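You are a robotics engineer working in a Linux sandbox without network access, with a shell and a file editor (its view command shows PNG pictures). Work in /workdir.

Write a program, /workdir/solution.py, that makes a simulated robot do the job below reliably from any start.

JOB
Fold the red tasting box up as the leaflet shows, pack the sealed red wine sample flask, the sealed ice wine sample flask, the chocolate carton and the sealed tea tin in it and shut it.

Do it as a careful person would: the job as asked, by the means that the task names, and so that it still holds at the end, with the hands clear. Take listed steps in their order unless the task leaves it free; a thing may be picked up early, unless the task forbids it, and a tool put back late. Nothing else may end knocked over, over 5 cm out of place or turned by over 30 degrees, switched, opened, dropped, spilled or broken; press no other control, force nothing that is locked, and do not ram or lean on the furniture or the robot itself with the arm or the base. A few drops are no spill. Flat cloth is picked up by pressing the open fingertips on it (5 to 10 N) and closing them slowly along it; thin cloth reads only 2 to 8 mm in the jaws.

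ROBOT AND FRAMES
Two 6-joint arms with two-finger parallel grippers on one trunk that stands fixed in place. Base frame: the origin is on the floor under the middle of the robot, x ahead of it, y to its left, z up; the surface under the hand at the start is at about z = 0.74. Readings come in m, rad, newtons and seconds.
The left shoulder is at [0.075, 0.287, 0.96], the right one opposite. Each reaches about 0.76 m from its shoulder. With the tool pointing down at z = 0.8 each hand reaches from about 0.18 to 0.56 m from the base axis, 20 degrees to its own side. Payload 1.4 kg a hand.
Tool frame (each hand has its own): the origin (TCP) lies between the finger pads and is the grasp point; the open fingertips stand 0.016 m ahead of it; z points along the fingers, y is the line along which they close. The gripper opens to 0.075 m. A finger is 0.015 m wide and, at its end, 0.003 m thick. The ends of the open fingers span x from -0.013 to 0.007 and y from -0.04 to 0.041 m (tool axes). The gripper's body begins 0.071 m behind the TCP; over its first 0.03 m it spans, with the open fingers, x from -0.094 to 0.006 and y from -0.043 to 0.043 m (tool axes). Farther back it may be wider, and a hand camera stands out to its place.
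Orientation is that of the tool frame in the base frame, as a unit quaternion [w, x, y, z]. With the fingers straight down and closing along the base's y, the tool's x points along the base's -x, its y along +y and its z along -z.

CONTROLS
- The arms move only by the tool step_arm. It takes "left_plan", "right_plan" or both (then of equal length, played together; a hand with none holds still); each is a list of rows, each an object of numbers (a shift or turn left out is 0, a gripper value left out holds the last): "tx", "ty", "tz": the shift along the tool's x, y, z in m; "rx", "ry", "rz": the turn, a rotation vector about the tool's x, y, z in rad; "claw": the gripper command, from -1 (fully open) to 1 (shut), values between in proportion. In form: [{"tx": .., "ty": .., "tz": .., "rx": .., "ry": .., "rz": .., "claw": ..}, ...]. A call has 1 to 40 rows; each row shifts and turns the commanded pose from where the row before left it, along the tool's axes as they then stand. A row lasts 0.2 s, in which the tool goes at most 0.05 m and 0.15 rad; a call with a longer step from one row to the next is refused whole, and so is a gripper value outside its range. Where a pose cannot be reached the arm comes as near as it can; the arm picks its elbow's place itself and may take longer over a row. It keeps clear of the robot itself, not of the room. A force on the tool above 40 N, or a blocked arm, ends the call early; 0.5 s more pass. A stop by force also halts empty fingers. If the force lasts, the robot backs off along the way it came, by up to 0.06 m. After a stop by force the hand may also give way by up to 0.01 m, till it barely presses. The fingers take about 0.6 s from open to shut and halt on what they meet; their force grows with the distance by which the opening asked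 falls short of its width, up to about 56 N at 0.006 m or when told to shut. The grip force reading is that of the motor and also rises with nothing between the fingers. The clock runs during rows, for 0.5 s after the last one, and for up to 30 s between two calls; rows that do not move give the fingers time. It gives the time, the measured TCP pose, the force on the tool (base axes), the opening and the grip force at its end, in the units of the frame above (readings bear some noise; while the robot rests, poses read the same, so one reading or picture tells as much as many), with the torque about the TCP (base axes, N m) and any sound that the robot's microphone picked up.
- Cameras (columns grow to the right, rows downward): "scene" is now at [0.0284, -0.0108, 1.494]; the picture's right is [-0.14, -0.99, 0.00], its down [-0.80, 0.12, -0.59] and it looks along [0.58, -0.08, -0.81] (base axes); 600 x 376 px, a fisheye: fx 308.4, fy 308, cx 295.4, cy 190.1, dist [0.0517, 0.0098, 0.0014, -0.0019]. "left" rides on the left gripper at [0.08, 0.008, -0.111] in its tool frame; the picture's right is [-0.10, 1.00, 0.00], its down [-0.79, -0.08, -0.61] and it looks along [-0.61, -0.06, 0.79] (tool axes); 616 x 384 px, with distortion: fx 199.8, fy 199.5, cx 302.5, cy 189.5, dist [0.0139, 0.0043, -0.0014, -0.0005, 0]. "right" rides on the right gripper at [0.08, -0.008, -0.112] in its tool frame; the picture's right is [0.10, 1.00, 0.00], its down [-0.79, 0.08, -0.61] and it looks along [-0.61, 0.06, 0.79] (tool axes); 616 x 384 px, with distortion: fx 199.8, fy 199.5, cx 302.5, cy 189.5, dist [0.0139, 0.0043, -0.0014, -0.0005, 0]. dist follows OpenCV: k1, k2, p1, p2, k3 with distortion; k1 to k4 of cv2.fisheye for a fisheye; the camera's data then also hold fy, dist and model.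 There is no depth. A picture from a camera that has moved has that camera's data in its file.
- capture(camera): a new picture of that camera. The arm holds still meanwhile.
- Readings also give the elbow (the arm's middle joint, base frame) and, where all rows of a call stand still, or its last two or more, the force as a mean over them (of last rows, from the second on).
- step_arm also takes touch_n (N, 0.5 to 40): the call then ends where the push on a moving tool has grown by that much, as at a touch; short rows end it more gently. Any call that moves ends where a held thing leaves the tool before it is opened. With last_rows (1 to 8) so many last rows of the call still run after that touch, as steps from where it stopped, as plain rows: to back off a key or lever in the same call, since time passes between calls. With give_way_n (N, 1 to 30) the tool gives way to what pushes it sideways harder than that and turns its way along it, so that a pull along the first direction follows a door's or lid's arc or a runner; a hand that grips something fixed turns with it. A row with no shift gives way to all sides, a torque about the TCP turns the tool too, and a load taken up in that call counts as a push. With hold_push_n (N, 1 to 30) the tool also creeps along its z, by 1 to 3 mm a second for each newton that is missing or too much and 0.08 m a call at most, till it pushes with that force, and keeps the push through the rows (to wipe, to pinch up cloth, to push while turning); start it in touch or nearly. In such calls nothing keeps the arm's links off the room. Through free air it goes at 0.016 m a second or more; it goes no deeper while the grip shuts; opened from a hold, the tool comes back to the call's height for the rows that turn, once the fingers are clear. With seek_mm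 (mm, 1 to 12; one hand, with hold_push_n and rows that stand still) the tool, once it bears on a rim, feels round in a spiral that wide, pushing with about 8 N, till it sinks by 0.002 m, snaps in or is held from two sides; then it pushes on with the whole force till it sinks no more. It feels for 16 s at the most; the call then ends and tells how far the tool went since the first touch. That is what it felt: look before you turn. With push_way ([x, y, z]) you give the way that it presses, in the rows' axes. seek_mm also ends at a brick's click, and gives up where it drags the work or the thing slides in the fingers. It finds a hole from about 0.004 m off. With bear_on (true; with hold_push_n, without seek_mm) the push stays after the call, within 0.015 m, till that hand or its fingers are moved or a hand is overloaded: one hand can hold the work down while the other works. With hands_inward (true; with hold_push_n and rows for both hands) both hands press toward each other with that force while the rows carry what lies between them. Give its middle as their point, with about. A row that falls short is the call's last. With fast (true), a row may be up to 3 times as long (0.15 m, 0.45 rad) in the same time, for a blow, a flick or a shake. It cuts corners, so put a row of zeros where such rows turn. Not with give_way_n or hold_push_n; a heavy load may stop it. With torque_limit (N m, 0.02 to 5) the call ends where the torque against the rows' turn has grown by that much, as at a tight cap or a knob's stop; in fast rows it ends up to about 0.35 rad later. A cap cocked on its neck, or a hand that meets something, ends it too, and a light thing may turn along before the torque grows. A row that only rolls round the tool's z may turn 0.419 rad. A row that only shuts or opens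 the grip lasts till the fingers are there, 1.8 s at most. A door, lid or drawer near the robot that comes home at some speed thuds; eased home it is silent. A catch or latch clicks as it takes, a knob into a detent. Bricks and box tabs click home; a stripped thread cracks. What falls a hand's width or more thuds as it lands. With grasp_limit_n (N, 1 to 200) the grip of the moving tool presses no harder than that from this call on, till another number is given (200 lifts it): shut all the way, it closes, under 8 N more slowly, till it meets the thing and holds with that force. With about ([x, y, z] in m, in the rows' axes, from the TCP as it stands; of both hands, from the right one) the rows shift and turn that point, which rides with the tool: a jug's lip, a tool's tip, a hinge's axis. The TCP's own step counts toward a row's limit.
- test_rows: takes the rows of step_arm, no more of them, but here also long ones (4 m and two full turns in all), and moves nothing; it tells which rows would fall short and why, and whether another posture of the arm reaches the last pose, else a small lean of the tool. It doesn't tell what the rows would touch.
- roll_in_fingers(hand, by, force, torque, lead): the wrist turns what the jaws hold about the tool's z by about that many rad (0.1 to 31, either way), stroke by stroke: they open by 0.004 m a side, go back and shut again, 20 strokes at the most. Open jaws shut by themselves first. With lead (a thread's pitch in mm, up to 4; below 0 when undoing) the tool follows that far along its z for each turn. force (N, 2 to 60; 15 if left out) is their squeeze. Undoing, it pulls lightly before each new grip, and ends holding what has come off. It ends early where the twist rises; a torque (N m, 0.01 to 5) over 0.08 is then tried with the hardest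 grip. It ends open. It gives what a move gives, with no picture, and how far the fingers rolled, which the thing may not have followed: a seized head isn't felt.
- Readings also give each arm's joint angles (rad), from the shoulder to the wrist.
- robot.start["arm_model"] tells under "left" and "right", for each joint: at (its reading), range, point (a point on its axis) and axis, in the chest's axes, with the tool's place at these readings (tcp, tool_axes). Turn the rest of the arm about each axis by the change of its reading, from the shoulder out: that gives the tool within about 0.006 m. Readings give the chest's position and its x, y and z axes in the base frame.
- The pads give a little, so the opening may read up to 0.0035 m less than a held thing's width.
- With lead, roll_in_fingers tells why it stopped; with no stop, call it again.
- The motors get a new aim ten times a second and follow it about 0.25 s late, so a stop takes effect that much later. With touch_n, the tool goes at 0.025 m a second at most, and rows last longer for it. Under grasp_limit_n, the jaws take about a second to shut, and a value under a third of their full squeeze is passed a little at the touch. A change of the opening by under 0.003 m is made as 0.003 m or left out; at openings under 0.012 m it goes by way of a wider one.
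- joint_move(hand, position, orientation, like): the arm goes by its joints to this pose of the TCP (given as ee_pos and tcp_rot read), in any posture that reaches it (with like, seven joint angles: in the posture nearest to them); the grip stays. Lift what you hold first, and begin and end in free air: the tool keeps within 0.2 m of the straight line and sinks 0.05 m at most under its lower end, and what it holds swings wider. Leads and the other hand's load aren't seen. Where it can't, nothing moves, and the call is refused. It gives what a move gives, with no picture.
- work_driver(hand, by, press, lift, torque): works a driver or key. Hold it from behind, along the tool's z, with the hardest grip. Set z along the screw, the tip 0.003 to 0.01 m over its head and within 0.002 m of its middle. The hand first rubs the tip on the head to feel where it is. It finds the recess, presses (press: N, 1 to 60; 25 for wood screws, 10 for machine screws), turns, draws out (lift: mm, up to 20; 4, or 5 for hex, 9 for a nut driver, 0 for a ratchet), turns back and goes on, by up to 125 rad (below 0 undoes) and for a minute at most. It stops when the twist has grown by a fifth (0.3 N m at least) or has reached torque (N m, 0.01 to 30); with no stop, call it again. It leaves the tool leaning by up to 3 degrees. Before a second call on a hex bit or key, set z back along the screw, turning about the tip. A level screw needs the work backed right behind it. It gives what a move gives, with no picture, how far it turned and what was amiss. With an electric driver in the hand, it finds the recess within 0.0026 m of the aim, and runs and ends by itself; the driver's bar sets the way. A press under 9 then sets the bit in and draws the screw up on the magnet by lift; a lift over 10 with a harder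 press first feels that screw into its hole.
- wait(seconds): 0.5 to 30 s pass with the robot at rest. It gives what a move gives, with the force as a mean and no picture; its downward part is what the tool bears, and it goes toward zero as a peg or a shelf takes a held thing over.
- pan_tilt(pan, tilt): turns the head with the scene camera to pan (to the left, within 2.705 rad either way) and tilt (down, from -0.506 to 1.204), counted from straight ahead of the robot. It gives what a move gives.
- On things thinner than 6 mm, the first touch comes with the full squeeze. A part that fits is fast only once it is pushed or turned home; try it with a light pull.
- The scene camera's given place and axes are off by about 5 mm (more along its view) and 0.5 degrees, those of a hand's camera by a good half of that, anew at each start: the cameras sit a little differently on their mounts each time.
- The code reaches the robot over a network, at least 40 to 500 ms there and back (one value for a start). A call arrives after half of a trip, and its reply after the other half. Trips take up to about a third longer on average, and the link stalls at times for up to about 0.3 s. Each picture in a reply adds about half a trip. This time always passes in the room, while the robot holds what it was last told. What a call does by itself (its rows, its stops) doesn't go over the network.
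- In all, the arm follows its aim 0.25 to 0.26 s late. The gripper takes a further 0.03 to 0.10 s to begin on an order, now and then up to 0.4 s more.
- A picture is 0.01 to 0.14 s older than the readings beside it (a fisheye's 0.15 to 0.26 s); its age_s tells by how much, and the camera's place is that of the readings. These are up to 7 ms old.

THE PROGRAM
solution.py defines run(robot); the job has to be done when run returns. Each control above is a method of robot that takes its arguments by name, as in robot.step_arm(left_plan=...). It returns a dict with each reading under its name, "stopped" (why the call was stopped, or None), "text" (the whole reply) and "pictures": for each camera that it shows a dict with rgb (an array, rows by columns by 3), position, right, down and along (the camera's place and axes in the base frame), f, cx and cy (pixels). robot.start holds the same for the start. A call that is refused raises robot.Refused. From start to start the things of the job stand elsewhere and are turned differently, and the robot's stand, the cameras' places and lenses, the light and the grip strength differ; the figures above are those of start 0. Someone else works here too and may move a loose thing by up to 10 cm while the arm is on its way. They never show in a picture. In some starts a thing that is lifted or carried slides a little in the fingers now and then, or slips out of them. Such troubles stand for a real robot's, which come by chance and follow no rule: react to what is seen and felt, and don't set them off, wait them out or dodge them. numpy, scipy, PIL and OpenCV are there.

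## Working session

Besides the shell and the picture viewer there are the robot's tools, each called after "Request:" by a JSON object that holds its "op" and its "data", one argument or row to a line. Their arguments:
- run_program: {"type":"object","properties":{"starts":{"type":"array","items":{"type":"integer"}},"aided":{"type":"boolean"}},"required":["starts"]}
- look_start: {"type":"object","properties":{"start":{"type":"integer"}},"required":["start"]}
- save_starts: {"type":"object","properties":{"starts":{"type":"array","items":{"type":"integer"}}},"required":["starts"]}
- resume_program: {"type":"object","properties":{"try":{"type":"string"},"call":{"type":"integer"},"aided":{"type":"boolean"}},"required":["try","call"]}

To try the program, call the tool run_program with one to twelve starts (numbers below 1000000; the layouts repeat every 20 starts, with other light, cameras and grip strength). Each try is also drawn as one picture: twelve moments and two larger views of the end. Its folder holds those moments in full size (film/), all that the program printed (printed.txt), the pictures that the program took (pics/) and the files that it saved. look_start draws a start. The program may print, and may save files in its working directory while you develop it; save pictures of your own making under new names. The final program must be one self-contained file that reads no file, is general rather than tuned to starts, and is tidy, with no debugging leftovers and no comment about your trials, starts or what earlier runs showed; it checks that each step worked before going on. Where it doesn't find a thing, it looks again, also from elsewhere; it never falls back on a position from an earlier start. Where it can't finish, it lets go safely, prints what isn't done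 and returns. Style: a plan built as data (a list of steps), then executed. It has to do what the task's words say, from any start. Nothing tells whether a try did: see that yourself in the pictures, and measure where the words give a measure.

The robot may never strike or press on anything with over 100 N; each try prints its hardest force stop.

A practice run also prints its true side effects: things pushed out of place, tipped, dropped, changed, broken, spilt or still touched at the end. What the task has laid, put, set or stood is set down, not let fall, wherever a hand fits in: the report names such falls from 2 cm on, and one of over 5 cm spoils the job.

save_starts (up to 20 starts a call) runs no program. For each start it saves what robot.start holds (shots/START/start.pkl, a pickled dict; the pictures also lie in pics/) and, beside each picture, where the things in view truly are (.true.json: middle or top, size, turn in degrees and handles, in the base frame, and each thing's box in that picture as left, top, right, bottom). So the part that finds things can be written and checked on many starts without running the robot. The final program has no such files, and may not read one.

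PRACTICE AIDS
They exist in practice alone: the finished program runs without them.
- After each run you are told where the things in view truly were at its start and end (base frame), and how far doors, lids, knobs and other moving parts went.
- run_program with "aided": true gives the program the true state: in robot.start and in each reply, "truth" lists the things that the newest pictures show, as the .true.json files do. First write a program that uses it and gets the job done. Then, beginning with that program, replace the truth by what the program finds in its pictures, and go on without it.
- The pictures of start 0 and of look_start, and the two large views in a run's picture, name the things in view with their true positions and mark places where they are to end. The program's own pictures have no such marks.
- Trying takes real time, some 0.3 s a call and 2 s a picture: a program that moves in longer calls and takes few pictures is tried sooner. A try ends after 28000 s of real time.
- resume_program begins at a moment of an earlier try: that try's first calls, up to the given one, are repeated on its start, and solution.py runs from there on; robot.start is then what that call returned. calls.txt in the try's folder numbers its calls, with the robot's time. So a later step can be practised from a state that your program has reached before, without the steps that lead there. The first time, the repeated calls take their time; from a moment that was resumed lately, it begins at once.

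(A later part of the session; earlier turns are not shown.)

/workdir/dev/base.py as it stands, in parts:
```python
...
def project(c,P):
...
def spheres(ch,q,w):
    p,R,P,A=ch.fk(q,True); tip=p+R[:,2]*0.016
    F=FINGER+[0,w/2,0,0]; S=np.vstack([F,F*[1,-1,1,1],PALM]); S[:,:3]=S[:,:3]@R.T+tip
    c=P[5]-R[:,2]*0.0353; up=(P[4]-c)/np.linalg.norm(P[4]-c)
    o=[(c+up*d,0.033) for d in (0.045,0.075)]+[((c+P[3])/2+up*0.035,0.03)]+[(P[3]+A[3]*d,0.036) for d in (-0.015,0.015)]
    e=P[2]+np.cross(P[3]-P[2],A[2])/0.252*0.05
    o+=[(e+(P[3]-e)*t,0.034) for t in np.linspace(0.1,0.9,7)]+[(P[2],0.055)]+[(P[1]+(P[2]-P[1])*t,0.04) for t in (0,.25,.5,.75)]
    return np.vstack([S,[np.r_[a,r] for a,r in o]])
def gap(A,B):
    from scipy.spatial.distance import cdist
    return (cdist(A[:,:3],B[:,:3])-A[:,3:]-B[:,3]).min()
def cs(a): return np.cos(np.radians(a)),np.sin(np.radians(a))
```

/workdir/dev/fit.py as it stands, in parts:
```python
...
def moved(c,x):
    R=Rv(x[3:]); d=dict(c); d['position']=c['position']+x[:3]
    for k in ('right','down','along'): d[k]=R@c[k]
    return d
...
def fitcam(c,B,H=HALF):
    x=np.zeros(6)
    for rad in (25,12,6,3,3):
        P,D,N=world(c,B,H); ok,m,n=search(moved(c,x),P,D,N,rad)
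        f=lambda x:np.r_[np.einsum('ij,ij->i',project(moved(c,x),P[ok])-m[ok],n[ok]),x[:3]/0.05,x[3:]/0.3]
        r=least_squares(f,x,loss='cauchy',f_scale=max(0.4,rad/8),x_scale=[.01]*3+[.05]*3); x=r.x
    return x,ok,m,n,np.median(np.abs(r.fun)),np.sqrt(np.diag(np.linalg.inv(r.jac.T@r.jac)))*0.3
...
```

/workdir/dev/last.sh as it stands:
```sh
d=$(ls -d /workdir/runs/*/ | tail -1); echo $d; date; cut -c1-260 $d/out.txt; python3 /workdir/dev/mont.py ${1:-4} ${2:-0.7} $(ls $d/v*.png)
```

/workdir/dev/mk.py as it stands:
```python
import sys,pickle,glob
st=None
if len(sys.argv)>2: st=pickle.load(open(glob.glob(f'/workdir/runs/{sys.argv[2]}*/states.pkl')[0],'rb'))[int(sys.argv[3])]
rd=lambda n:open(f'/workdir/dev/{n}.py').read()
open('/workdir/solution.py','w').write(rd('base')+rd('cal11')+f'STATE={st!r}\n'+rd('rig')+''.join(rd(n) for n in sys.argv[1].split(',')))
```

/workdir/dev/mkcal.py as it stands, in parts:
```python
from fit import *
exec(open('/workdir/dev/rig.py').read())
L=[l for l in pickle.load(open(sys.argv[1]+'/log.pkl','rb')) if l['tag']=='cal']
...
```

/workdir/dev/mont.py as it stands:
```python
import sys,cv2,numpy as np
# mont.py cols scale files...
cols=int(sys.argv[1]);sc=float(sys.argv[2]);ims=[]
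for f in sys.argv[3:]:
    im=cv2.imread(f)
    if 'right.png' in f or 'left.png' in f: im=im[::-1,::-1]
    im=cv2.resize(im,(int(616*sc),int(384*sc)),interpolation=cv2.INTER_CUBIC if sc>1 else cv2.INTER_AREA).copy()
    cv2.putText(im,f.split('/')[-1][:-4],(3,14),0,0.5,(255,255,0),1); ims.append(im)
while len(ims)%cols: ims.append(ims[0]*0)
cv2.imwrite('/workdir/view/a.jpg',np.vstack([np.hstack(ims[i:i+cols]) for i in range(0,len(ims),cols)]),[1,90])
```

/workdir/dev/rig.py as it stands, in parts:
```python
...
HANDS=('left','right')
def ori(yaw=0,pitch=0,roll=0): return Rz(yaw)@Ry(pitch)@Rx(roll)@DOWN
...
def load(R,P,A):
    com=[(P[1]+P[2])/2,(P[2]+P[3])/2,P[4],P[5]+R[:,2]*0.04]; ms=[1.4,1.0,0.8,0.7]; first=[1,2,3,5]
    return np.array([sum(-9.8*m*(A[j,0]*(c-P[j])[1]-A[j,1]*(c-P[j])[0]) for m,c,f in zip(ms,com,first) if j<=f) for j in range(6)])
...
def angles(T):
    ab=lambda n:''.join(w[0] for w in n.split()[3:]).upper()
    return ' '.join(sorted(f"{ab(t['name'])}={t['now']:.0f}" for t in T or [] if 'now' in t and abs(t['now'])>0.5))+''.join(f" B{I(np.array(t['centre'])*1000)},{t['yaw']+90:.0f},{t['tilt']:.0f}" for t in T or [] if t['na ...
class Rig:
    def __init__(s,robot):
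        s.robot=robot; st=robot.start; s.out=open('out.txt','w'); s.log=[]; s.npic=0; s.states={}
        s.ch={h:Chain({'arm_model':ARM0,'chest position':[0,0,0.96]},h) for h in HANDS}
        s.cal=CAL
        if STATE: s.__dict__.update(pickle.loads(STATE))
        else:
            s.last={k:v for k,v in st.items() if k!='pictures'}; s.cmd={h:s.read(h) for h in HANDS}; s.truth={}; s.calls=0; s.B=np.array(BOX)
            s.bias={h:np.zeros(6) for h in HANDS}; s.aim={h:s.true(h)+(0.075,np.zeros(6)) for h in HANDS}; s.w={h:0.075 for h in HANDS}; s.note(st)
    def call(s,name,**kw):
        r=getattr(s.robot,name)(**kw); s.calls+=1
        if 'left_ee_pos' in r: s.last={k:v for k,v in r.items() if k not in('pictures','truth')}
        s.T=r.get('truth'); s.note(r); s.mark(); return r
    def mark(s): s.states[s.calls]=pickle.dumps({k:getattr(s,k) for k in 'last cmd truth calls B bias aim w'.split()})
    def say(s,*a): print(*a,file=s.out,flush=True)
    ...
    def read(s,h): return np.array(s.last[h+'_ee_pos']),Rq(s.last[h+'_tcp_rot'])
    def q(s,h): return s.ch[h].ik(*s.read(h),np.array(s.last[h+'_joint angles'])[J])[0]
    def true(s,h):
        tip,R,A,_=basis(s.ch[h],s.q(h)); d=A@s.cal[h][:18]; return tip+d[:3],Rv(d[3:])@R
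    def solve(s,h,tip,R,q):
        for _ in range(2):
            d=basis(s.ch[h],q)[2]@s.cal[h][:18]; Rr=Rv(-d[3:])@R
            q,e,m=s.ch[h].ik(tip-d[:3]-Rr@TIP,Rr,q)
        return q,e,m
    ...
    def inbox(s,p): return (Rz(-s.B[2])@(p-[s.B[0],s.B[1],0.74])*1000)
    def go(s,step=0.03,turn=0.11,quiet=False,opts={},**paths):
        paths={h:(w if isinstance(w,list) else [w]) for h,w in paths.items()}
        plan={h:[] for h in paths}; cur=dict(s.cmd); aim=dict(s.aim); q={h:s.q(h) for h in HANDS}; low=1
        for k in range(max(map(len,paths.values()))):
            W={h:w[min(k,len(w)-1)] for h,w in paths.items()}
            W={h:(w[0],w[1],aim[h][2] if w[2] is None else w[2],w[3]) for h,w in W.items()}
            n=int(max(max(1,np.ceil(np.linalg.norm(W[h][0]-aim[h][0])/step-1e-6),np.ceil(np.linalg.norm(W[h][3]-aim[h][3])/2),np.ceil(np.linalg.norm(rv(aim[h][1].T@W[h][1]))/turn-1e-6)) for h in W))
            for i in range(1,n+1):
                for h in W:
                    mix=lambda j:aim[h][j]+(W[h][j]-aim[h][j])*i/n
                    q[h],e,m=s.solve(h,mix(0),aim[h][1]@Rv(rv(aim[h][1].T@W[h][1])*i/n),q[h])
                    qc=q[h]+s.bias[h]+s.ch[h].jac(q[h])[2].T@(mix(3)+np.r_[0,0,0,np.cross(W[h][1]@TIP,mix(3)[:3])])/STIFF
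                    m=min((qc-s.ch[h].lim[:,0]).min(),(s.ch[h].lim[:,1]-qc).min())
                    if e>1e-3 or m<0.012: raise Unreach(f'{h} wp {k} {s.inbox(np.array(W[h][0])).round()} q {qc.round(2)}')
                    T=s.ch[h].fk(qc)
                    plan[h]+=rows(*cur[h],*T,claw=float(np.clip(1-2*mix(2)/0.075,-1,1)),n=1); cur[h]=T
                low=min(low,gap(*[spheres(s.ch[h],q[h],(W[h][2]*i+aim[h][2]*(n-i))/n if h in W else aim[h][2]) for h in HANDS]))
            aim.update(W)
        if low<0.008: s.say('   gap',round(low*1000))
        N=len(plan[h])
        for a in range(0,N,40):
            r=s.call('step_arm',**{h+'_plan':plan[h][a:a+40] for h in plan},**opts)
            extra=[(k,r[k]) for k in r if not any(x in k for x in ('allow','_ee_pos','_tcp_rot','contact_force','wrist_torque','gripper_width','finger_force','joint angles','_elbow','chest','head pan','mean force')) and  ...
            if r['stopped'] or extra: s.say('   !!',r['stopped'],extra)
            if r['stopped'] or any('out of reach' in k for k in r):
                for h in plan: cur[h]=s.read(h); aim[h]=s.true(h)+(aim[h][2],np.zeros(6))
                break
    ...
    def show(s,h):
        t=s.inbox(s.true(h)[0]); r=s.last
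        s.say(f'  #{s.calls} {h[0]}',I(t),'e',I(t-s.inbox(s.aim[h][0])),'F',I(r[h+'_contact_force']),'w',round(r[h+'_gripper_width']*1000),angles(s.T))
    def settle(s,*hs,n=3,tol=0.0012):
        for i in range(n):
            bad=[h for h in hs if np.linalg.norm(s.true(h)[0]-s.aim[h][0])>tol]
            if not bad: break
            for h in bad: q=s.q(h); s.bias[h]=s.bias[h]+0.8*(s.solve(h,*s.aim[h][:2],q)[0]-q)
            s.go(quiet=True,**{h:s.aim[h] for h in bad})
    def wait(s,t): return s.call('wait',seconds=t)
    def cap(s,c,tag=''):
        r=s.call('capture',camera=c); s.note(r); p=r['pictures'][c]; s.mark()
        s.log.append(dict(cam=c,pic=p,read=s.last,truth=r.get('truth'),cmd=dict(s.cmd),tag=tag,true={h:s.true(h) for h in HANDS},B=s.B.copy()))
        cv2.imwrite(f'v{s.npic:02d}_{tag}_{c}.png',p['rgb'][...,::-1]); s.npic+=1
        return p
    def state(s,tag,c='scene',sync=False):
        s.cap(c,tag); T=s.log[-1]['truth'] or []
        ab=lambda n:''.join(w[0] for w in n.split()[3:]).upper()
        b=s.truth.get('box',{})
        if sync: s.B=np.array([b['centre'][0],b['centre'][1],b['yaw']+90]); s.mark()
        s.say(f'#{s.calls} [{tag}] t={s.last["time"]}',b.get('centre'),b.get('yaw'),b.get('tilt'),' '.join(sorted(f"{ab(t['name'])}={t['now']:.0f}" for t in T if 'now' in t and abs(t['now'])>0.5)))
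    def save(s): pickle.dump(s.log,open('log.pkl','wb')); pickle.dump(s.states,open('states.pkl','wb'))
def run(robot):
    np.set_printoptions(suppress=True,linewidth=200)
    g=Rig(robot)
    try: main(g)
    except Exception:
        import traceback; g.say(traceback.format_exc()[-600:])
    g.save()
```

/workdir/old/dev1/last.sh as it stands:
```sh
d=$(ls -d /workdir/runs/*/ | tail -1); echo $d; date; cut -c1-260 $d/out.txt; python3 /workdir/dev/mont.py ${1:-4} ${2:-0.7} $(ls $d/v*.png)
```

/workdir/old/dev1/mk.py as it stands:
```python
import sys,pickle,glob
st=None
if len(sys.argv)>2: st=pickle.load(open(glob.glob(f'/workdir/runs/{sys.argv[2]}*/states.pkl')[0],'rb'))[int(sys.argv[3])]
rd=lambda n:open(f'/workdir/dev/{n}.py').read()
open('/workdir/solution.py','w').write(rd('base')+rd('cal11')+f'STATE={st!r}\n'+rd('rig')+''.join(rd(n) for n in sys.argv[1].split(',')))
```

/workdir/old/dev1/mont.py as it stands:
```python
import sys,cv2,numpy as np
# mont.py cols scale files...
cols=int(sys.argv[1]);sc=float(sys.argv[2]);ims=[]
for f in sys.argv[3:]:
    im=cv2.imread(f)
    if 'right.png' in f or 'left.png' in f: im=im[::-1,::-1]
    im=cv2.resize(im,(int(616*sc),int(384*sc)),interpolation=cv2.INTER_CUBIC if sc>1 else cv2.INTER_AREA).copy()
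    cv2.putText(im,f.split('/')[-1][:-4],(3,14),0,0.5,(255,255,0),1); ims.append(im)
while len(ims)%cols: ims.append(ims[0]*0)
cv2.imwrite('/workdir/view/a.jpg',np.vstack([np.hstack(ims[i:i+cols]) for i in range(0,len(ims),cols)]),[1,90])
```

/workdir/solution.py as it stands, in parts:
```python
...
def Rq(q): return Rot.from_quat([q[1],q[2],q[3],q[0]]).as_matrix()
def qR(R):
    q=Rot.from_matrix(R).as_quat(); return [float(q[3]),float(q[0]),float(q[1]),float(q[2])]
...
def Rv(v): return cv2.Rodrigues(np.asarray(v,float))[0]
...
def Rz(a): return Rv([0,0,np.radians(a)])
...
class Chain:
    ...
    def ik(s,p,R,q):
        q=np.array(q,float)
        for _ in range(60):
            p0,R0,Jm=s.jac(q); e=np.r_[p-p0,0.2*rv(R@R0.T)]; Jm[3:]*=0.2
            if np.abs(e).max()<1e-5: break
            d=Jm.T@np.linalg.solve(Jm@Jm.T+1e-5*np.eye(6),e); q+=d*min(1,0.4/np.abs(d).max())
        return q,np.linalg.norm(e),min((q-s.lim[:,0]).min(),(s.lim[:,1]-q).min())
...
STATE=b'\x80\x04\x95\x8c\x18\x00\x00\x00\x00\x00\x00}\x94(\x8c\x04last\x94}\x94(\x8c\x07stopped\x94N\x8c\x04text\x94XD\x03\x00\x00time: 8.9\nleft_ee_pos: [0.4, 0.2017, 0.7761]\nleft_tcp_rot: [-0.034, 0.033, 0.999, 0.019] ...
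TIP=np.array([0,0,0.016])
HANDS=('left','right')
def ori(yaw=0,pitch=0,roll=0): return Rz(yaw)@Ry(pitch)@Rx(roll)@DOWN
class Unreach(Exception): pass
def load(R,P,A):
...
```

```bash
cd /workdir
cat > dev/e3.py <<'E'
def main(g):
    P=g.P
    R=ori(0,0,12); at=(0,-2,0); f=8
    for top in (25,45):
        g.go(left=[P((0,170,30),R,0,at),P((0,168,6),R,0,at)],quiet=True); g.settle('left')
        g.go(step=0.004,quiet=True,left=[P((0,163,0),R,0,at,(0,0,-2)),P((0,157,0),R,0,at,(0,-3,-2)),P((0,157,0),R,0,at,(0,-f,-2))])
        o=[]; ft=0;A0=0
        for i in range(25):
            t,Rt=g.true('left'); t=g.inbox(t+Rt@np.array(at)/1000); A=g.truth['left side']['now']; c,s=cs(A); F=g.last['left_contact_force']
            o.append(f'{A:.0f}:{F[1]*s-F[2]*c:.1f}')
            if np.hypot(t[1]-106,t[2])<42: o.append('lost'); break
            if A>top: break
            if A-A0<3: ft+=0.7
            A0=A; c,s=cs(A+3)
            g.go(step=0.004,quiet=True,left=P((0,106+51*c,51*s),ori(0,0,12+A*0.3),0,at,(0,-f*c-ft*s,-f*s+ft*c)))
        g.say(*o)
        g.go(left=P((0,175,40),R,0,at))
    g.cap('left','free')
    R=ori(0,0,-25)
    g.go(left=[P((0,175,3),R,0,at)],quiet=True); g.go(step=0.01,left=[P((0,150,3),R,0,at),P((0,135,20),R,0,at)])
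    for v,z in ((120,30),(107,30),(90,30),(70,25),(65,10),(65,0)):
        g.go(step=0.008,left=[P((0,max(v,100),30),R,0,at),P((0,v,z),R,0,at)]); g.cap('left','fold')
        g.go(step=0.02,left=[P((0,max(v,110),40),R,0,at),P((0,160,15),R,0,at)])
    g.wait(10); g.state('later','left'); g.wait(30); g.state('later');g.wait(30); g.wait(30); g.state('later')
E
python3 dev/mk.py e3 007 7
```

```text
(no output)
```

Request:
{"op": "resume_program", "data": {
  "try": "007_start11",
  "call": 7,
  "aided": true
}}

```text
start 11: the program ran to its end; ended at 168 s after 51 calls; force stops 0; side effects: tasting box is still touched; picture: runs/010_start11/film.png
truly, at the start (base frame, m): red tasting box middle [0.402, 0.047, 0.741], turned -89.0 degrees; sealed red wine sample flask middle [0.308, 0.283, 0.75], turned -85.0 degrees; red tasting box inside top [0.404, 0.047, 0.742], turned -89.0 degrees; sealed ice wine sample flask middle [0.555, 0.259, 0.75], turned -101.0 degrees; chocolate carton middle [0.324, -0.217, 0.75], turned 43.0 degrees; sealed tea tin middle [0.478, -0.19, 0.751], turned 95.0 degrees; red tasting box left front ear middle [0.31, 0.178, 0.741], turned to -0.0 degrees (shut 90.0, open 0.0); red tasting box front wall middle [0.312, 0.047, 0.741], turned to -0.0 degrees (shut 90.0, open 0.0); red tasting box wall top middle [0.283, 0.046, 0.741], turned to -0.0 degrees (shut 90.0, open 0.0); red tasting box inner wall middle [0.255, 0.046, 0.741], turned to -0.0 degrees (shut 90.0, open 0.0); red tasting box left side middle [0.401, 0.179, 0.741], turned to 0.0 degrees (shut 90.0, open 0.0); red tasting box right front ear middle [0.312, -0.085, 0.741], turned to -0.0 degrees (shut 90.0, open 0.0); red tasting box right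 side middle [0.404, -0.085, 0.741], turned to 0.0 degrees (shut 90.0, open 0.0); red tasting box left back ear middle [0.491, 0.18, 0.741], turned to 0.0 degrees (shut 90.0, open 0.0); red tasting box back wall middle [0.493, 0.048, 0.741], turned to -0.0 degrees (shut 90.0, open 0.0); red tasting box right back ear middle [0.494, -0.084, 0.741], turned to 0.0 degrees (shut 90.0, open 0.0)
truly, at the end (base frame, m): red tasting box middle [0.402, 0.046, 0.741], turned -90.0 degrees; sealed red wine sample flask middle [0.308, 0.283, 0.75], turned -85.0 degrees; red tasting box inside top [0.404, 0.046, 0.742], turned -90.0 degrees; sealed ice wine sample flask middle [0.555, 0.259, 0.75], turned -101.0 degrees; chocolate carton middle [0.324, -0.217, 0.75], turned 43.0 degrees; sealed tea tin middle [0.478, -0.19, 0.751], turned 95.0 degrees; red tasting box left side middle [0.402, 0.157, 0.767], turned to 79.5 degrees (shut 90.0, open 0.0); red tasting box right side middle [0.403, -0.086, 0.741], turned to 0.0 degrees (shut 90.0, open 0.0); red tasting box left front ear middle [0.31, 0.156, 0.766], turned to -0.8 degrees (shut 90.0, open 0.0); red tasting box front wall middle [0.312, 0.045, 0.741], turned to -0.0 degrees (shut 90.0, open 0.0); red tasting box left back ear middle [0.492, 0.158, 0.766], turned to -0.8 degrees (shut 90.0, open 0.0); red tasting box back wall middle [0.493, 0.047, 0.741], turned to 0.0 degrees (shut 90.0, open 0.0); red tasting box right front ear middle [0.312, -0.086, 0.741], turned to -0.0 degrees (shut 90.0, open 0.0); red tasting box right back ear middle [0.493, -0.085, 0.741], turned to 0.0 degrees (shut 90.0, open 0.0); red tasting box wall top middle [0.283, 0.045, 0.741], turned to -0.0 degrees (shut 90.0, open 0.0);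 red tasting box inner wall middle [0.255, 0.045, 0.741], turned to -0.0 degrees (shut 90.0, open 0.0)
truly, parts that move: red tasting box left front ear turns from 90 (shut) to 0 (open) degrees: -0 at the start, -12.9 to -0 on the way, -0.8 at the end; red tasting box front wall turns from 90 (shut) to 0 (open) degrees: -0 at the start, -0 to -0 on the way, -0 at the end; red tasting box wall top turns from 90 (shut) to 0 (open) degrees: -0 at the start, -0 to -0 on the way, -0 at the end; red tasting box inner wall turns from 90 (shut) to 0 (open) degrees: -0 at the start, -0 to -0 on the way, -0 at the end; red tasting box left side turns from 90 (shut) to 0 (open) degrees: 0 at the start, 0 to 144.6 on the way, 79.5 at the end; red tasting box right front ear turns from 90 (shut) to 0 (open) degrees: -0 at the start, -0 to -0 on the way, -0 at the end; red tasting box right side turns from 90 (shut) to 0 (open) degrees: 0 at the start, 0 to 0 on the way, 0 at the end; red tasting box left back ear turns from 90 (shut) to 0 (open) degrees: 0 at the start, -12.9 to 0 on the way, -0.8 at the end
```

```bash
cd /workdir && sh dev/last.sh 4 0.6
```

```text
/workdir/runs/010_start11/
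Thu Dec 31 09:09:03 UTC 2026
0:-3.6 0:-0.3 1:0.8 2:0.3 5:1.5 8:2.2 11:2.1 18:0.7 24:1.2 29:1.3
  #21 l 0,178,36 e 0,1,-5 F 4,-2,0 w 0 LS=9 B402,47,741,0,0
10:0.9 21:1.6 34:1.6 48:3.5
  #30 l 0,175,41 e 0,-2,0 F 1,-1,-1 w 0 LS=20 B402,47,741,0,0
  #33 l 1,146,17 e 1,9,-2 F 0,4,-1 w 0 LS=34 B402,47,741,0,0
  #34 l 0,132,29 e 0,10,0 F 1,4,2 w 0 LS=55 B402,47,741,0,0
  #36 l 2,162,17 e 2,0,3 F 0,-1,1 w 0 LS=25 B402,47,741,0,0
  #37 l -1,142,30 e -1,33,1 F 0,9,7 w 0 LS=41 B402,46,741,0,0
  #39 l 0,160,18 e 0,-2,3 F -4,0,2 w 0 LS=25 B402,46,741,0,0
  #40 l -2,103,32 e -2,11,3 F -1,3,0 w 0 LS=94 B402,46,741,0,0
  #42 l 2,160,18 e 2,-2,4 F 1,-1,0 w 0 LS=46 B402,46,741,0,0
  #43 l -2,81,25 e -2,9,0 F -2,2,1 w 0 LS=136 B402,46,741,0,0
  #45 l 2,158,19 e 2,-3,5 F -1,-1,0 w 0 LS=69 B402,46,741,0,0
  #46 l -2,82,19 e -2,15,10 F -1,6,4 w 0 LBE=-7 LFE=-7 LS=142 B402,46,741,0,0
  #48 l 0,161,20 e 0,-1,6 F -3,-1,2 w 0 LBE=-1 LS=75 B402,46,741,0,0
  #49 l -2,84,16 e -2,17,16 F -3,6,8 w 0 LBE=-12 LFE=-12 LS=144 B402,46,741,0,0
  #51 l 1,159,18 e 1,-3,4 F -4,-2,1 w 0 LBE=-1 LFE=-1 LS=80 B402,46,741,0,0
#53 [later] t=75.9 [0.402, 0.046, 0.741] -90.0 0 LBE=-1 LFE=-1 LS=80
#55 [later] t=106.7 [0.402, 0.046, 0.741] -90.0 0 LBE=-1 LFE=-1 LS=80
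#58 [later] t=168.0 [0.402, 0.046, 0.741] -90.0 0 LBE=-1 LFE=-1 LS=80
```

```bash
cd /workdir
cat > dev/e3.py <<'E'
def main(g):
    P=g.P
    at=(0,-2,0); R=ori(0,0,-25)
    for hold in (0,0,0,0,10,30,60,0,0,0,0,0,0):
        g.go(step=0.012,left=[P((0,130,15),R,0,at),P((0,100,30),R,0,at),P((0,70,25),R,0,at)],quiet=True); a=angles(g.T)
        while hold>0: g.wait(min(hold,30)); hold-=30
        b=angles(g.T)
        g.go(step=0.02,left=[P((0,110,35),R,0,at),P((0,150,15),R,0,at)],quiet=True); g.say(g.calls,g.last['time'],a[:-16],b[:-16],angles(g.T))
    g.state('later','left'); g.cap('right'); g.cap('scene')
E
python3 dev/mk.py e3 010 45
```

```text
(no output)
```

Request:
{"op": "resume_program", "data": {
  "try": "010_start11",
  "call": 45,
  "aided": true
}}

```text
start 11: the program ran to its end; ended at 210 s after 33 calls; force stops 0; side effects: tasting box is still touched; picture: runs/011_start11/film.png
truly, at the start (base frame, m): red tasting box middle [0.402, 0.047, 0.741], turned -89.0 degrees; sealed red wine sample flask middle [0.308, 0.283, 0.75], turned -85.0 degrees; red tasting box inside top [0.404, 0.047, 0.742], turned -89.0 degrees; sealed ice wine sample flask middle [0.555, 0.259, 0.75], turned -101.0 degrees; chocolate carton middle [0.324, -0.217, 0.75], turned 43.0 degrees; sealed tea tin middle [0.478, -0.19, 0.751], turned 95.0 degrees; red tasting box left front ear middle [0.31, 0.178, 0.741], turned to -0.0 degrees (shut 90.0, open 0.0); red tasting box front wall middle [0.312, 0.047, 0.741], turned to -0.0 degrees (shut 90.0, open 0.0); red tasting box wall top middle [0.283, 0.046, 0.741], turned to -0.0 degrees (shut 90.0, open 0.0); red tasting box inner wall middle [0.255, 0.046, 0.741], turned to -0.0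 degrees (shut 90.0, open 0.0); red tasting box left side middle [0.401, 0.179, 0.741], turned to 0.0 degrees (shut 90.0, open 0.0); red tasting box right front ear middle [0.312, -0.085, 0.741], turned to -0.0 degrees (shut 90.0, open 0.0); red tasting box right side middle [0.404, -0.085, 0.741], turned to 0.0 degrees (shut 90.0, open 0.0); red tasting box left back ear middle [0.491, 0.18, 0.741], turned to 0.0 degrees (shut 90.0, open 0.0); red tasting box back wall middle [0.493, 0.048, 0.741], turned to -0.0 degrees (shut 90.0, open 0.0); red tasting box right back ear middle [0.494, -0.084, 0.741], turned to 0.0 degrees (shut 90.0, open 0.0)
truly, at the end (base frame, m): red tasting box middle [0.403, 0.045, 0.741], turned -90.0 degrees; sealed red wine sample flask middle [0.308, 0.283, 0.75], turned -85.0 degrees; red tasting box inside top [0.404, 0.045, 0.742], turned -90.0 degrees; sealed ice wine sample flask middle [0.555, 0.259, 0.75], turned -101.0 degrees; chocolate carton middle [0.324, -0.217, 0.75], turned 43.0 degrees; sealed tea tin middle [0.478, -0.19, 0.751], turned 95.0 degrees; red tasting box left side middle [0.402, 0.155, 0.767], turned to 82.2 degrees (shut 90.0, open 0.0); red tasting box right side middle [0.403, -0.087, 0.741], turned to 0.0 degrees (shut 90.0, open 0.0); red tasting box left front ear middle [0.311, 0.155, 0.766], turned to -1.2 degrees (shut 90.0, open 0.0); red tasting box left back ear middle [0.492, 0.156, 0.766], turned to -1.2 degrees (shut 90.0, open 0.0); red tasting box front wall middle [0.312, 0.045, 0.741], turned to -0.0 degrees (shut 90.0, open 0.0); red tasting box back wall middle [0.493, 0.046, 0.741], turned to 0.0 degrees (shut 90.0, open 0.0); red tasting box right front ear middle [0.312, -0.087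, 0.741], turned to -0.0 degrees (shut 90.0, open 0.0); red tasting box right back ear middle [0.493, -0.086, 0.741], turned to 0.0 degrees (shut 90.0, open 0.0); red tasting box wall top middle [0.283, 0.045, 0.741], turned to -0.0 degrees (shut 90.0, open 0.0); red tasting box inner wall middle [0.256, 0.045, 0.741], turned to -0.0 degrees (shut 90.0, open 0.0)
truly, parts that move: red tasting box left front ear turns from 90 (shut) to 0 (open) degrees: -0 at the start, -1.8 to -0 on the way, -1.2 at the end; red tasting box front wall turns from 90 (shut) to 0 (open) degrees: -0 at the start, -0 to -0 on the way, -0 at the end; red tasting box wall top turns from 90 (shut) to 0 (open) degrees: -0 at the start, -0 to -0 on the way, -0 at the end; red tasting box inner wall turns from 90 (shut) to 0 (open) degrees: -0 at the start, -0 to -0 on the way, -0 at the end; red tasting box left side turns from 90 (shut) to 0 (open) degrees: 0 at the start, 0 to 138.2 on the way, 82.2 at the end; red tasting box right front ear turns from 90 (shut) to 0 (open) degrees: -0 at the start, -0 to -0 on the way, -0 at the end; red tasting box right side turns from 90 (shut) to 0 (open) degrees: 0 at the start, 0 to 0 on the way, 0 at the end; red tasting box left back ear turns from 90 (shut) to 0 (open) degrees: 0 at the start, -1.8 to 0 on the way, -1.2 at the end
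```

```bash
cd /workdir && sh dev/last.sh 3 1
```

```text
/workdir/runs/011_start11/
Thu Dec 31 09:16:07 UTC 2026
47 58.6 LS=135 LS=135 LS=72 B402,46,741,0,0
49 62.7 LS=137 LS=137 LS=74 B402,46,741,0,0
51 66.7 LFE=-1 LS=138 LFE=-1 LS=138 LBE=-1 LFE=-1 LS=76 B402,46,741,0,0
53 70.8 LBE=-1 LFE=-1 LS=136 LBE=-1 LFE=-1 LS=136 LBE=-1 LFE=-1 LS=77 B402,46,741,0,0
56 85.4 LBE=-1 LFE=-1 LS=136 LBE=-1 LFE=-1 LS=137 LBE=-1 LFE=-1 LS=81 B402,46,741,0,0
59 120.1 LBE=-1 LFE=-1 LS=138 LBE=-1 LFE=-1 LS=138 LBE=-1 LFE=-1 LS=82 B403,46,741,0,0
63 185.3 LBE=-1 LFE=-1 LS=137 LBE=-2 LFE=-2 LS=138 LBE=-1 LFE=-1 LS=82 B403,45,741,0,0
65 189.5 LBE=-1 LFE=-1 LS=135 LBE=-1 LFE=-1 LS=135 LBE=-1 LFE=-1 LS=82 B403,45,741,0,0
67 193.5 LBE=-1 LFE=-1 LS=137 LBE=-1 LFE=-1 LS=137 LBE=-1 LFE=-1 LS=82 B403,45,741,0,0
69 197.7 LBE=-1 LFE=-1 LS=138 LBE=-1 LFE=-1 LS=138 LBE=-1 LFE=-1 LS=82 B403,45,741,0,0
71 201.7 LBE=-1 LFE=-1 LS=136 LBE=-1 LFE=-1 LS=136 LBE=-1 LFE=-1 LS=82 B403,45,741,0,0
73 205.8 LBE=-1 LFE=-1 LS=136 LBE=-1 LFE=-1 LS=136 LBE=-1 LFE=-1 LS=82 B403,45,741,0,0
75 209.8 LBE=-1 LFE=-1 LS=136 LBE=-1 LFE=-1 LS=136 LBE=-1 LFE=-1 LS=82 B403,45,741,0,0
#76 [later] t=209.8 [0.403, 0.045, 0.741] -90.0 0 LBE=-1 LFE=-1 LS=82
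```

View /workdir/view/a.jpg

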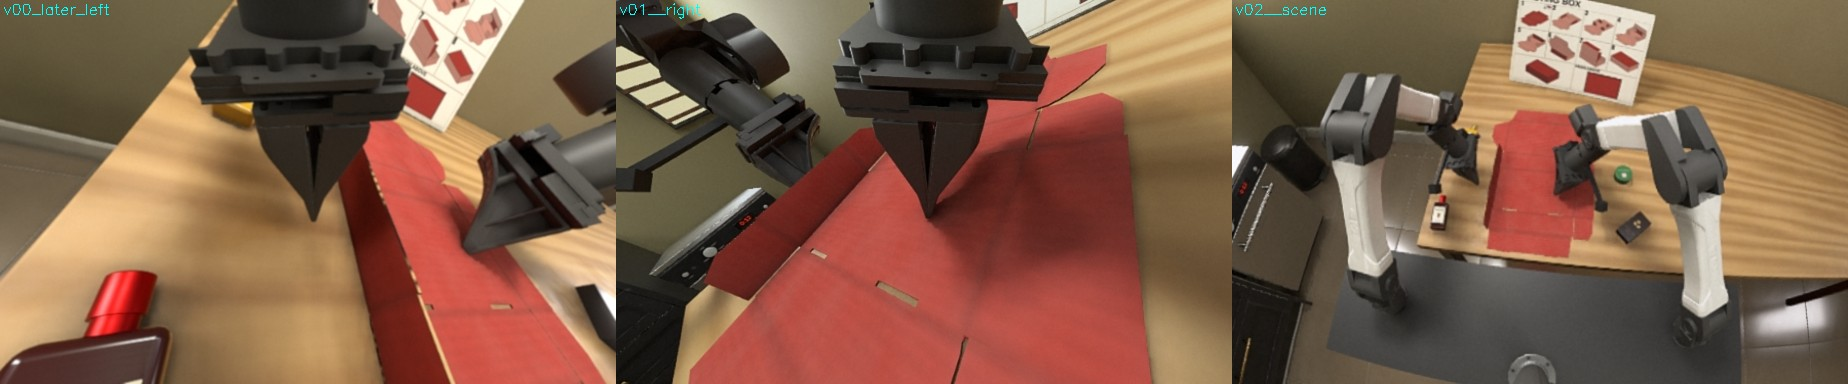

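```bash
cd /workdir
for d in runs/00[5-9]* runs/01*; do echo $d $(stat -c '%w' $d | cut -c12-19) $(stat -c '%y' $d | cut -c12-19) $(tail -1 $d/calls.txt); done; stat -c '%y' solution.py
```

```text
runs/005_start11 08:35:24 08:37:49 118 175.7 s capture
runs/006_start11 08:40:34 08:42:37 33 73.5 s capture
runs/007_start11 08:43:38 08:46:49 99 104.6 s step_arm
runs/008_start11 08:49:57 08:53:42 40 148.6 s capture
runs/009_start11 08:55:24 09:01:26 197 229.8 s step_arm
runs/010_start11 09:05:01 09:09:02 58 168.1 s capture
runs/011_start11 09:10:39 09:16:06 78 210.2 s capture
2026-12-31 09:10:32.266799429 +0000
```

```bash
cd /workdir
python3 - <<'E'
s=open('dev/rig.py').read()
s=s.replace("    def save(s)","""    def sync(s):
        M={'':(0,0),' front wall':(-65,0),' back wall':(65,0),' left side':(0,106),' right side':(0,-106)}; T={t['name'][15:]:t for t in s.T or [] if t['name'].startswith('red tast')}
        K=[k for k in M if k in T]
        if len(K)<2: s.say('nosync'); return
        a=np.array([M[k] for k in K])/1000; b=np.array([T[k].get('pivot',T[k]['centre'])[:2] for k in K])
        H=(a-a.mean(0)).T@(b-b.mean(0)); y=np.degrees(np.arctan2(H[0,1]-H[1,0],H[0,0]+H[1,1]))
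        s.B=np.r_[b.mean(0)-Rz(y)[:2,:2]@a.mean(0),y]; s.mark()
    def save(s)""")
open('dev/rig.py','w').write(s)
E
cat > dev/dry.py <<'E'
# kinematic dry run of solution.py (experiment harness)
import os,sys; os.makedirs('/tmp/dry',exist_ok=True); os.chdir('/tmp/dry')
exec(open('/workdir/solution.py').read())
DRY=True
class Fake:
    def __init__(s):
        s.start=pickle.load(open('/workdir/shots/11/start.pkl','rb')); s.r={k:v for k,v in s.start.items() if k not in('arm_model',)}
        s.ch={h:Chain(s.start,h) for h in HANDS}
        s.c={h:(np.array(s.r[h+'_ee_pos']),Rq(s.r[h+'_tcp_rot'])) for h in HANDS}
        if STATE: d=pickle.loads(STATE); s.r.update(d['last']); s.c=dict(d['cmd'])
    def step_arm(s,**k):
        for h in HANDS:
            if h+'_plan' not in k: continue
            p,R=s.c[h]; q=np.array(s.r[h+'_joint angles'])[J]; n=len(k[h+'_plan'])
            for w in k[h+'_plan']:
                t=np.array([w['tx'],w['ty'],w['tz']]); r=[w['rx'],w['ry'],w['rz']]; assert np.linalg.norm(t)<=0.05 and np.linalg.norm(r)<=0.15,(t,r)
                p=p+R@t; R=R@Rv(r); q=s.ch[h].ik(p,R,q)[0]
            s.c[h]=(p,R); s.r.update({h+'_ee_pos':p,h+'_tcp_rot':qR(R),h+'_joint angles':np.insert(q,2,0),h+'_gripper_width':(1-w['claw'])*0.0375})
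        s.r['time']+=0.2*n+0.7; return dict(s.r)
    def wait(s,seconds): s.r['time']+=seconds; return dict(s.r)
    def pan_tilt(s,**k): return dict(s.r)
    def capture(s,camera): return dict(pictures=s.start['pictures'])
f=Fake(); t0=f.r['time']; run(f)
print(''.join(l for l in open('out.txt') if not l.startswith('  #') and 'nosync' not in l and '] t=' not in l),'sim s',round(f.r['time']-t0))
E
cat > dev/prim.py <<'E'
DRY=False
UP=np.array([0,0,1.]); MIR=np.diag([1.,-1,1])
def other(h): return 'left' if h=='right' else 'right'
def SG(h): return 1 if h=='left' else -1
def mir(h,R): return R if h=='left' else MIR@R@MIR
def here(g,h):
    return g.inbox(g.aim[h][0]),Rz(-g.B[2])@g.aim[h][1]
def over(g,h,p,R,w,z=85,at=(0,0,0)):
    p0,R0=here(g,h)
    return [g.P((p0[0],p0[1],max(z,p0[2])),R0),g.P((p[0],p[1],max(z,p[2])),R,w,at),g.P(p,R,w,at)]
def press(g,h,p,R,F=(0,0,-16)): return g.P((p[0],p[1],2),R,0,F=F)
def lift(g,h,H,d,L,R0,hold,top=72,f=9):
    H=np.array([*H,0.]); d=np.array([*d,0.]); ax=np.cross(d,UP); o=other(h); P=g.P
    lean=lambda a:Rv(ax*np.radians(a))@R0
    at=-2*np.sign(R0[:,1]@d)*np.array([0,1,0])+np.array([6,0,0])*np.clip(-R0[2,0]*10,-1,1)
    rad=lambda a:d*cs(a)[0]+UP*cs(a)[1]
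    for k in range(3):
        g.settle(h,tol=0.0025)
        g.go(step=0.005,quiet=True,**{h:[P(H+d*(L+6),lean(15),0,at,-2*UP),P(H+d*L,lean(15),0,at,-3*d-2*UP),P(H+d*L,lean(15),0,at,-f*d-2*UP)],o:[press(g,o,*hold),press(g,o,*hold),press(g,o,*hold,F=d*f*0.7-16*UP)]})
        A=[0,3,7,12,19,28,38,48,60,72,84,96]; A=[a for a in A if a<=top]
        g.go(step=0.02,**{h:[P(H+L*rad(a),lean(15+a*0.15),0,at,-f*(1-a/240)*rad(a)+min(3,1+a*0.3)*rad(a+90)) for a in A],o:[press(g,o,*hold,F=d*f*0.7*(1-a/120)-16*UP) for a in A]})
        t,Rt=g.true(h); t=g.inbox(t+Rt@at/1000)-H; ok=np.hypot(t@d,t[2])>L-9 or DRY
        if ok: return lean,at,rad,H,d
        g.say('lost')
        g.go(quiet=True,**{h:[P(H+d*(L+12)+UP*55,lean(15),0,at),P(H+d*(L+11)+UP*6,lean(15),0,at)],o:press(g,o,*hold)})
    raise Exception('no lift')
def lift_start(h,H,d,L,R0):
    H=np.array([*H,0.]); d=np.array([*d,0.]); ax=np.cross(d,UP)
    return H+d*(L+13)+UP*8,Rv(ax*np.radians(15))@R0,0
def flap(g,h,H,d,L,R0,hold,to,secs,back=30,ft=3.5):
    o=other(h); P=g.P
    g.go(quiet=True,**{h:over(g,h,*lift_start(h,H,d,L,R0)),o:over(g,o,(*hold[0],8),hold[1],0)})
    g.settle(h,o,tol=0.0025,n=1)
    g.go(quiet=True,step=0.006,**{o:[press(g,o,*hold,F=(0,0,0)),press(g,o,*hold)]}); g.sync()
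    lean,at,rad,H,d=lift(g,h,H,d,L,R0,hold,top=72 if to else 96)
    if not to: return
    R=lean(-back); r=L-13
    path=[P(H+(L+6)*rad(55),lean(15),0,at),P(H+d*(L+8)+UP*30,lean(-5),0,at),P(H+d*(L+3)+UP*13,R,0,at)]
    g.go(**{h:path,o:press(g,o,*hold)},quiet=True); g.show(h)
    path=[P(H+L*rad(a)-13*rad(75),R,0,at,min(2.5,(a-33)*0.1)*rad(a+90)) for a in (33,47,61,75)]+[P(H+r*rad(a)+UP,R,0,at,2.5*rad(a+90)) for a in np.linspace(75,to,6)[1:]]
    path.append(P(H+r*rad(to)+UP,R,0,at,ft*rad(to+90)))
    g.go(step=0.012,**{h:path}); g.wait(secs)
    g.go(step=0.02,**{h:[P(H+(r+3)*rad(a),R,0,at) for a in (to-25,100,65)]})
def ear(g,h,e,to=152,secs=3):
    P=g.P; sg=SG(h); R=ori(0,-20); z=33; r=36; vw=109; vo=vw+6
    def W(u,vi,z=z,vo=vo): return P((e*(62.5+u),sg*(vi+vo)/2,z),R,vo-vi)
    g.go(quiet=True,**{h:over(g,h,(e*(62.5+r+4),sg*(vw+16),z),R,0,z=70)}); g.settle(h,tol=0.0025,n=1)
    path=[W(r+4,vw+6)]+[W(r*cs(a)[0]+8*cs(a)[1],vw-r*cs(a)[1]+max(0,5*cs(a)[0])) for a in (30,60,90,115,135,to)]
    g.go(step=0.012,**{h:path}); g.wait(secs); g.cap(h,'ear')
    g.go(step=0.02,**{h:[W(-10,vw-r),W(14,vw-r),W(24,vw-r+4),W(24,vw-r+4,70)]})
E
cat > dev/e4.py <<'E'
def main(g):
    g.call('pan_tilt',pan=0.1,tilt=1.1); g.cap('scene')
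    for h in HANDS:
        sg=SG(h)
        flap(g,h,(0,106*sg),(0,sg),51,ori(0),((0,-35*sg),mir(h,ori(20,-10,22))),142,6)
        ear(g,h,-1); ear(g,h,1); g.state('ears')
    hold=((25,-45),ori(20,-10,25))
    flap(g,'left',(-119,15),(-1,0),52.5,ori(-90),hold,0,0)
    g.cap('left');g.cap('right'); g.cap('scene')
E
python3 dev/mk.py prim,e4; python3 dev/dry.py
```

```text
   gap 3
   gap 3
   gap -12
 sim s 108
```

```bash
cd /workdir && cat >> dev/base.py <<'E'
def _panels():
    P={'F':(None,(0,0),(1,0),[(-65,-106),(65,-106),(65,106),(-65,106)]),
     'FW':('F',(-65,0),(-1,0),[(-65,-106),(-65,106),(-117,106),(-117,-106)]),
     'WT':('FW',(-117,0),(-1,0),[(-117,-106),(-117,106),(-121,104),(-121,-104)]),
     'IW':('WT',(-121,0),(-1,0),[(-121,-103.6),(-121,103.6),(-171.5,100.8),(-171.5,-100.8)]),
     'BW':('F',(65,0),(1,0),[(65,-104),(117,-104),(117,104),(65,104)]),
     'L':('BW',(117,0),(1,0),[(117,-102),(238.2,-102),(238.2,102),(117,102)]),
     'T':('L',(238.2,0),(1,0),[(238.2,-98),(283.2,-86),(283.2,86),(238.2,98)])}
    for n,s in (('L',1),('R',-1)):
        m=lambda L:[(a,b*s) for a,b in L][::s]
        P[n+'S']=('F',(0,106*s),(0,s),m([(-62.5,106),(62.5,106),(62.5,157.2),(-62.5,157.2)]))
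        P[n+'FE']=(n+'S',(-62.5,130*s),(-1,0),m([(-62.5,108),(-62.5,157.2),(-102,156.2),(-121.7,146.3),(-121.7,108)]))
        P[n+'BE']=(n+'S',(62.5,130*s),(1,0),m([(62.5,108),(119.3,108),(119.3,146.1),(99.8,156.1),(62.5,157.2)]))
        P[n+'F']=('L',(170,102*s),(0,s),m([(120.9,102),(234.1,102),(216.3,147),(170.2,147),(142.7,132.1),(127.3,118.2)]))
    return P
PANELS=_panels()
def frames(A):
    T={}
    for n,(par,H,d,poly) in PANELS.items():
        if par is None: T[n]=(np.eye(3),np.array([0,0,0.8])); continue
        R=Rv(np.cross([*d,0],[0,0,1])*np.radians(A.get(n,0))); H=np.array([*H,0.]); R0,t0=T[par]
        T[n]=(R0@R,t0+R0@(H-R@H))
    return T
def boxgap(S,A,skip=('F',)):
    """S spheres in box mm"""
    out={}
    for n,(R,t) in frames(A).items():
        if n in skip: continue
        X=(S[:,:3]-t)@R; V=np.array(PANELS[n][3],float); E=np.roll(V,-1,0)-V; N=np.c_[E[:,1],-E[:,0]]/np.linalg.norm(E,axis=1)[:,None]
        d=np.maximum((X[:,:2]@N.T-(V*N).sum(1)).max(1),0); out[n]=(np.hypot(d,X[:,2])-S[:,3]-0.8).min()
    return out
E
python3 - <<'E'
s=open('dev/rig.py').read()
s=s.replace("""                low=min(low,gap(*[spheres(s.ch[h],q[h],(W[h][2]*i+aim[h][2]*(n-i))/n if h in W else aim[h][2]) for h in HANDS]))""","""                SS={h:spheres(s.ch[h],q[h]+s.cal[h][:6]*[0,0,0,1,1,1]*0.5,(W[h][2]*i+aim[h][2]*(n-i))/n if h in W else aim[h][2]) for h in HANDS}
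                low=min(low,gap(*SS.values())); TRACE.append((s.calls+1,SS))""").replace("s.say('   gap',","s.say('   gap call',s.calls+1,").replace("class Rig:","TRACE=[]\nclass Rig:")
open('dev/rig.py','w').write(s)
E
cat > dev/opthold.py <<'E'
# usage: opthold.py hand call0 call1 "angles dict" u0 u1 v0 v1
exec(open('/workdir/dev/dry.py').read())
h=sys.argv[1]; a,b=int(sys.argv[2]),int(sys.argv[3]); A=eval(sys.argv[4]); lim=list(map(float,sys.argv[5:9]))
from scipy.spatial import cKDTree
g=Rig(Fake()); W=np.vstack([S[other(h)] for c,S in TRACE if a<=c<=b]); W=W[W[:,3]>0.005]
W=W[np.unique((W/0.006).round(),axis=0,return_index=True)[1]]
rng=np.random.default_rng(0); res=[]
def score(x):
    R=mir(other(h),ori(*x[2:])); p=g.P((x[0],x[1],2),R); q,e,m=g.solve(h,p[0],p[1],np.array([.6,.7,1.4,1,1.57,.5]))
    if e>1e-3: return (-99,)
    S=spheres(g.ch[h],q,0); Sb=np.c_[(S[:,:3]-[*g.B[:2],0.74])@Rz(g.B[2]),S[:,3]]*1000
    bg=min(boxgap(Sb[Sb[:,3]>5],A).values()); gp=gap(S,W)*1000
    return (min(gp,bg*3,m*200),gp,bg,m)
lo=np.array([lim[0],lim[2],-60,-45,-30]); hi=np.array([lim[1],lim[3],150,30,50])
X=[rng.uniform(lo,hi) for _ in range(500)]; X=sorted([(score(x),tuple(x)) for x in X],reverse=True)[:4]
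for s0,x in X:
    x=np.array(x)
    for i in range(200):
        y=np.clip(x+rng.normal(0,5,5),lo,hi); s1=score(y)
        if s1>s0: s0,x=s1,y
    print(np.round(s0,2),x.round())
E
python3 dev/mk.py prim,e4; python3 dev/dry.py; grep -c . /tmp/dry/out.txt; grep '#' /tmp/dry/out.txt | cut -c1-22 | tr '\n' ' '
```

```text
   gap call 6 3
   gap call 25 2
   gap call 44 -15
 sim s 108
28
  #6 l 5,93,31 e 5,-31   #6 r -28,-65,-52 e -   #7 l 0,162,12 e 0,0,   #8 l -2,74,19 e -2,-   #10 l 0,125,36 e 0,0   #12 l -34,104,33 e 0   #15 l -86,96,70 e 0,   #17 l 34,104,33 e 0,   #20 l 87,96,70 e 0,0 #21 [ears] t=46.7 None   #25 r 2,-93,29 e 2,3   #25 l -20,50,-40 e -   #26 r 0,-162,12 e 0,   #27 r -4,-75,17 e -4   #29 r 0,-125,36 e 0,   #31 r -34,-104,33 e    #34 r -87,-96,70 e 0   #36 r 34,-104,33 e 0   #39 r 86,-96,70 e 0, #40 [ears] t=94.600000   #44 l -94,10,34 e 21   #44 r -16,-89,-60 e  
```

```bash
cd /workdir && sed -i 's/q={h:s.q(h) for h in HANDS}; low=1/q={h:s.solve(h,*s.aim[h][:2],s.q(h))[0] for h in HANDS}; low=1/' dev/rig.py && python3 dev/mk.py prim,e4; python3 dev/opthold.py left 24 39 "dict(LS=85,LFE=88,LBE=88)" -30 30 0 80; python3 dev/opthold.py right 43 44 "dict(RS=85,RFE=88,RBE=88)" -30 45 -80 0 | tail -4
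```

```text
   gap call 6 3
   gap call 25 2
   gap call 44 -15
 sim s 108
[47.71 47.73 15.9   0.65] [-27.  17.  68. -45.  29.]
[33.93 33.93 11.42  0.86] [ 14.  43.  53. -37.  -6.]
[39.17 39.24 13.06  0.87] [-23.   0.  12. -28.  33.]
[27.   28.18  9.    0.15] [ -1.  37. 123. -39.   1.]
[0.8  1.62 0.27 0.91] [ 28. -44.  37. -33.  29.]
[-3.42 -3.42 -0.25  0.4 ] [  5. -33.  38.  -0.  30.]
[-0.08 -0.08  0.12  0.86] [  9. -51.  41. -24.  32.]
[-1.66 -1.51 -0.55  0.61] [  8. -65.  56. -16.  30.]
```

```bash
cd /workdir && cat > dev/t.py <<'E'
from fit import *
log=pickle.load(open('/workdir/runs/004_start3/log.pkl','rb'))
L=pickle.load(open('/workdir/runs/005_start11/log.pkl','rb'))
cs_=[log[2][0]['pictures']['scene'],log[40][0]['pictures']['left']]
cs_=[moved(c,fitcam(c,[0.403,-0.071,0.2])[0]) for c in cs_]
cs_.append(pickle.load(open('/workdir/shots/2/start.pkl','rb'))['pictures']['scene'])
ims=[]
for c in cs_:
    im=cv2.resize((255*(c['rgb'][...,::-1]/255)**0.6).astype(np.uint8),None,fx=1,fy=1)
    for x,z,col in ((0.17,0.865,(0,255,0)),(0.17,0.825,(0,255,255)),(0.17,0.785,(255,0,255))):
        for a in project(c,[[x,y,z] for y in np.arange(-0.45,0.451,0.05)]):
            if np.abs(a).max()<2000: cv2.circle(im,(int(a[0]),int(a[1])),1,col,-1)
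    ims.append(im[:376] if c['model']=='fisheye' else cv2.resize(im[::-1,::-1][150:338,450:],None,fx=2,fy=2))
cv2.imwrite('view/a.jpg',np.hstack(ims),[1,95])
E
python3 dev/t.py
```

```text
(no output)
```

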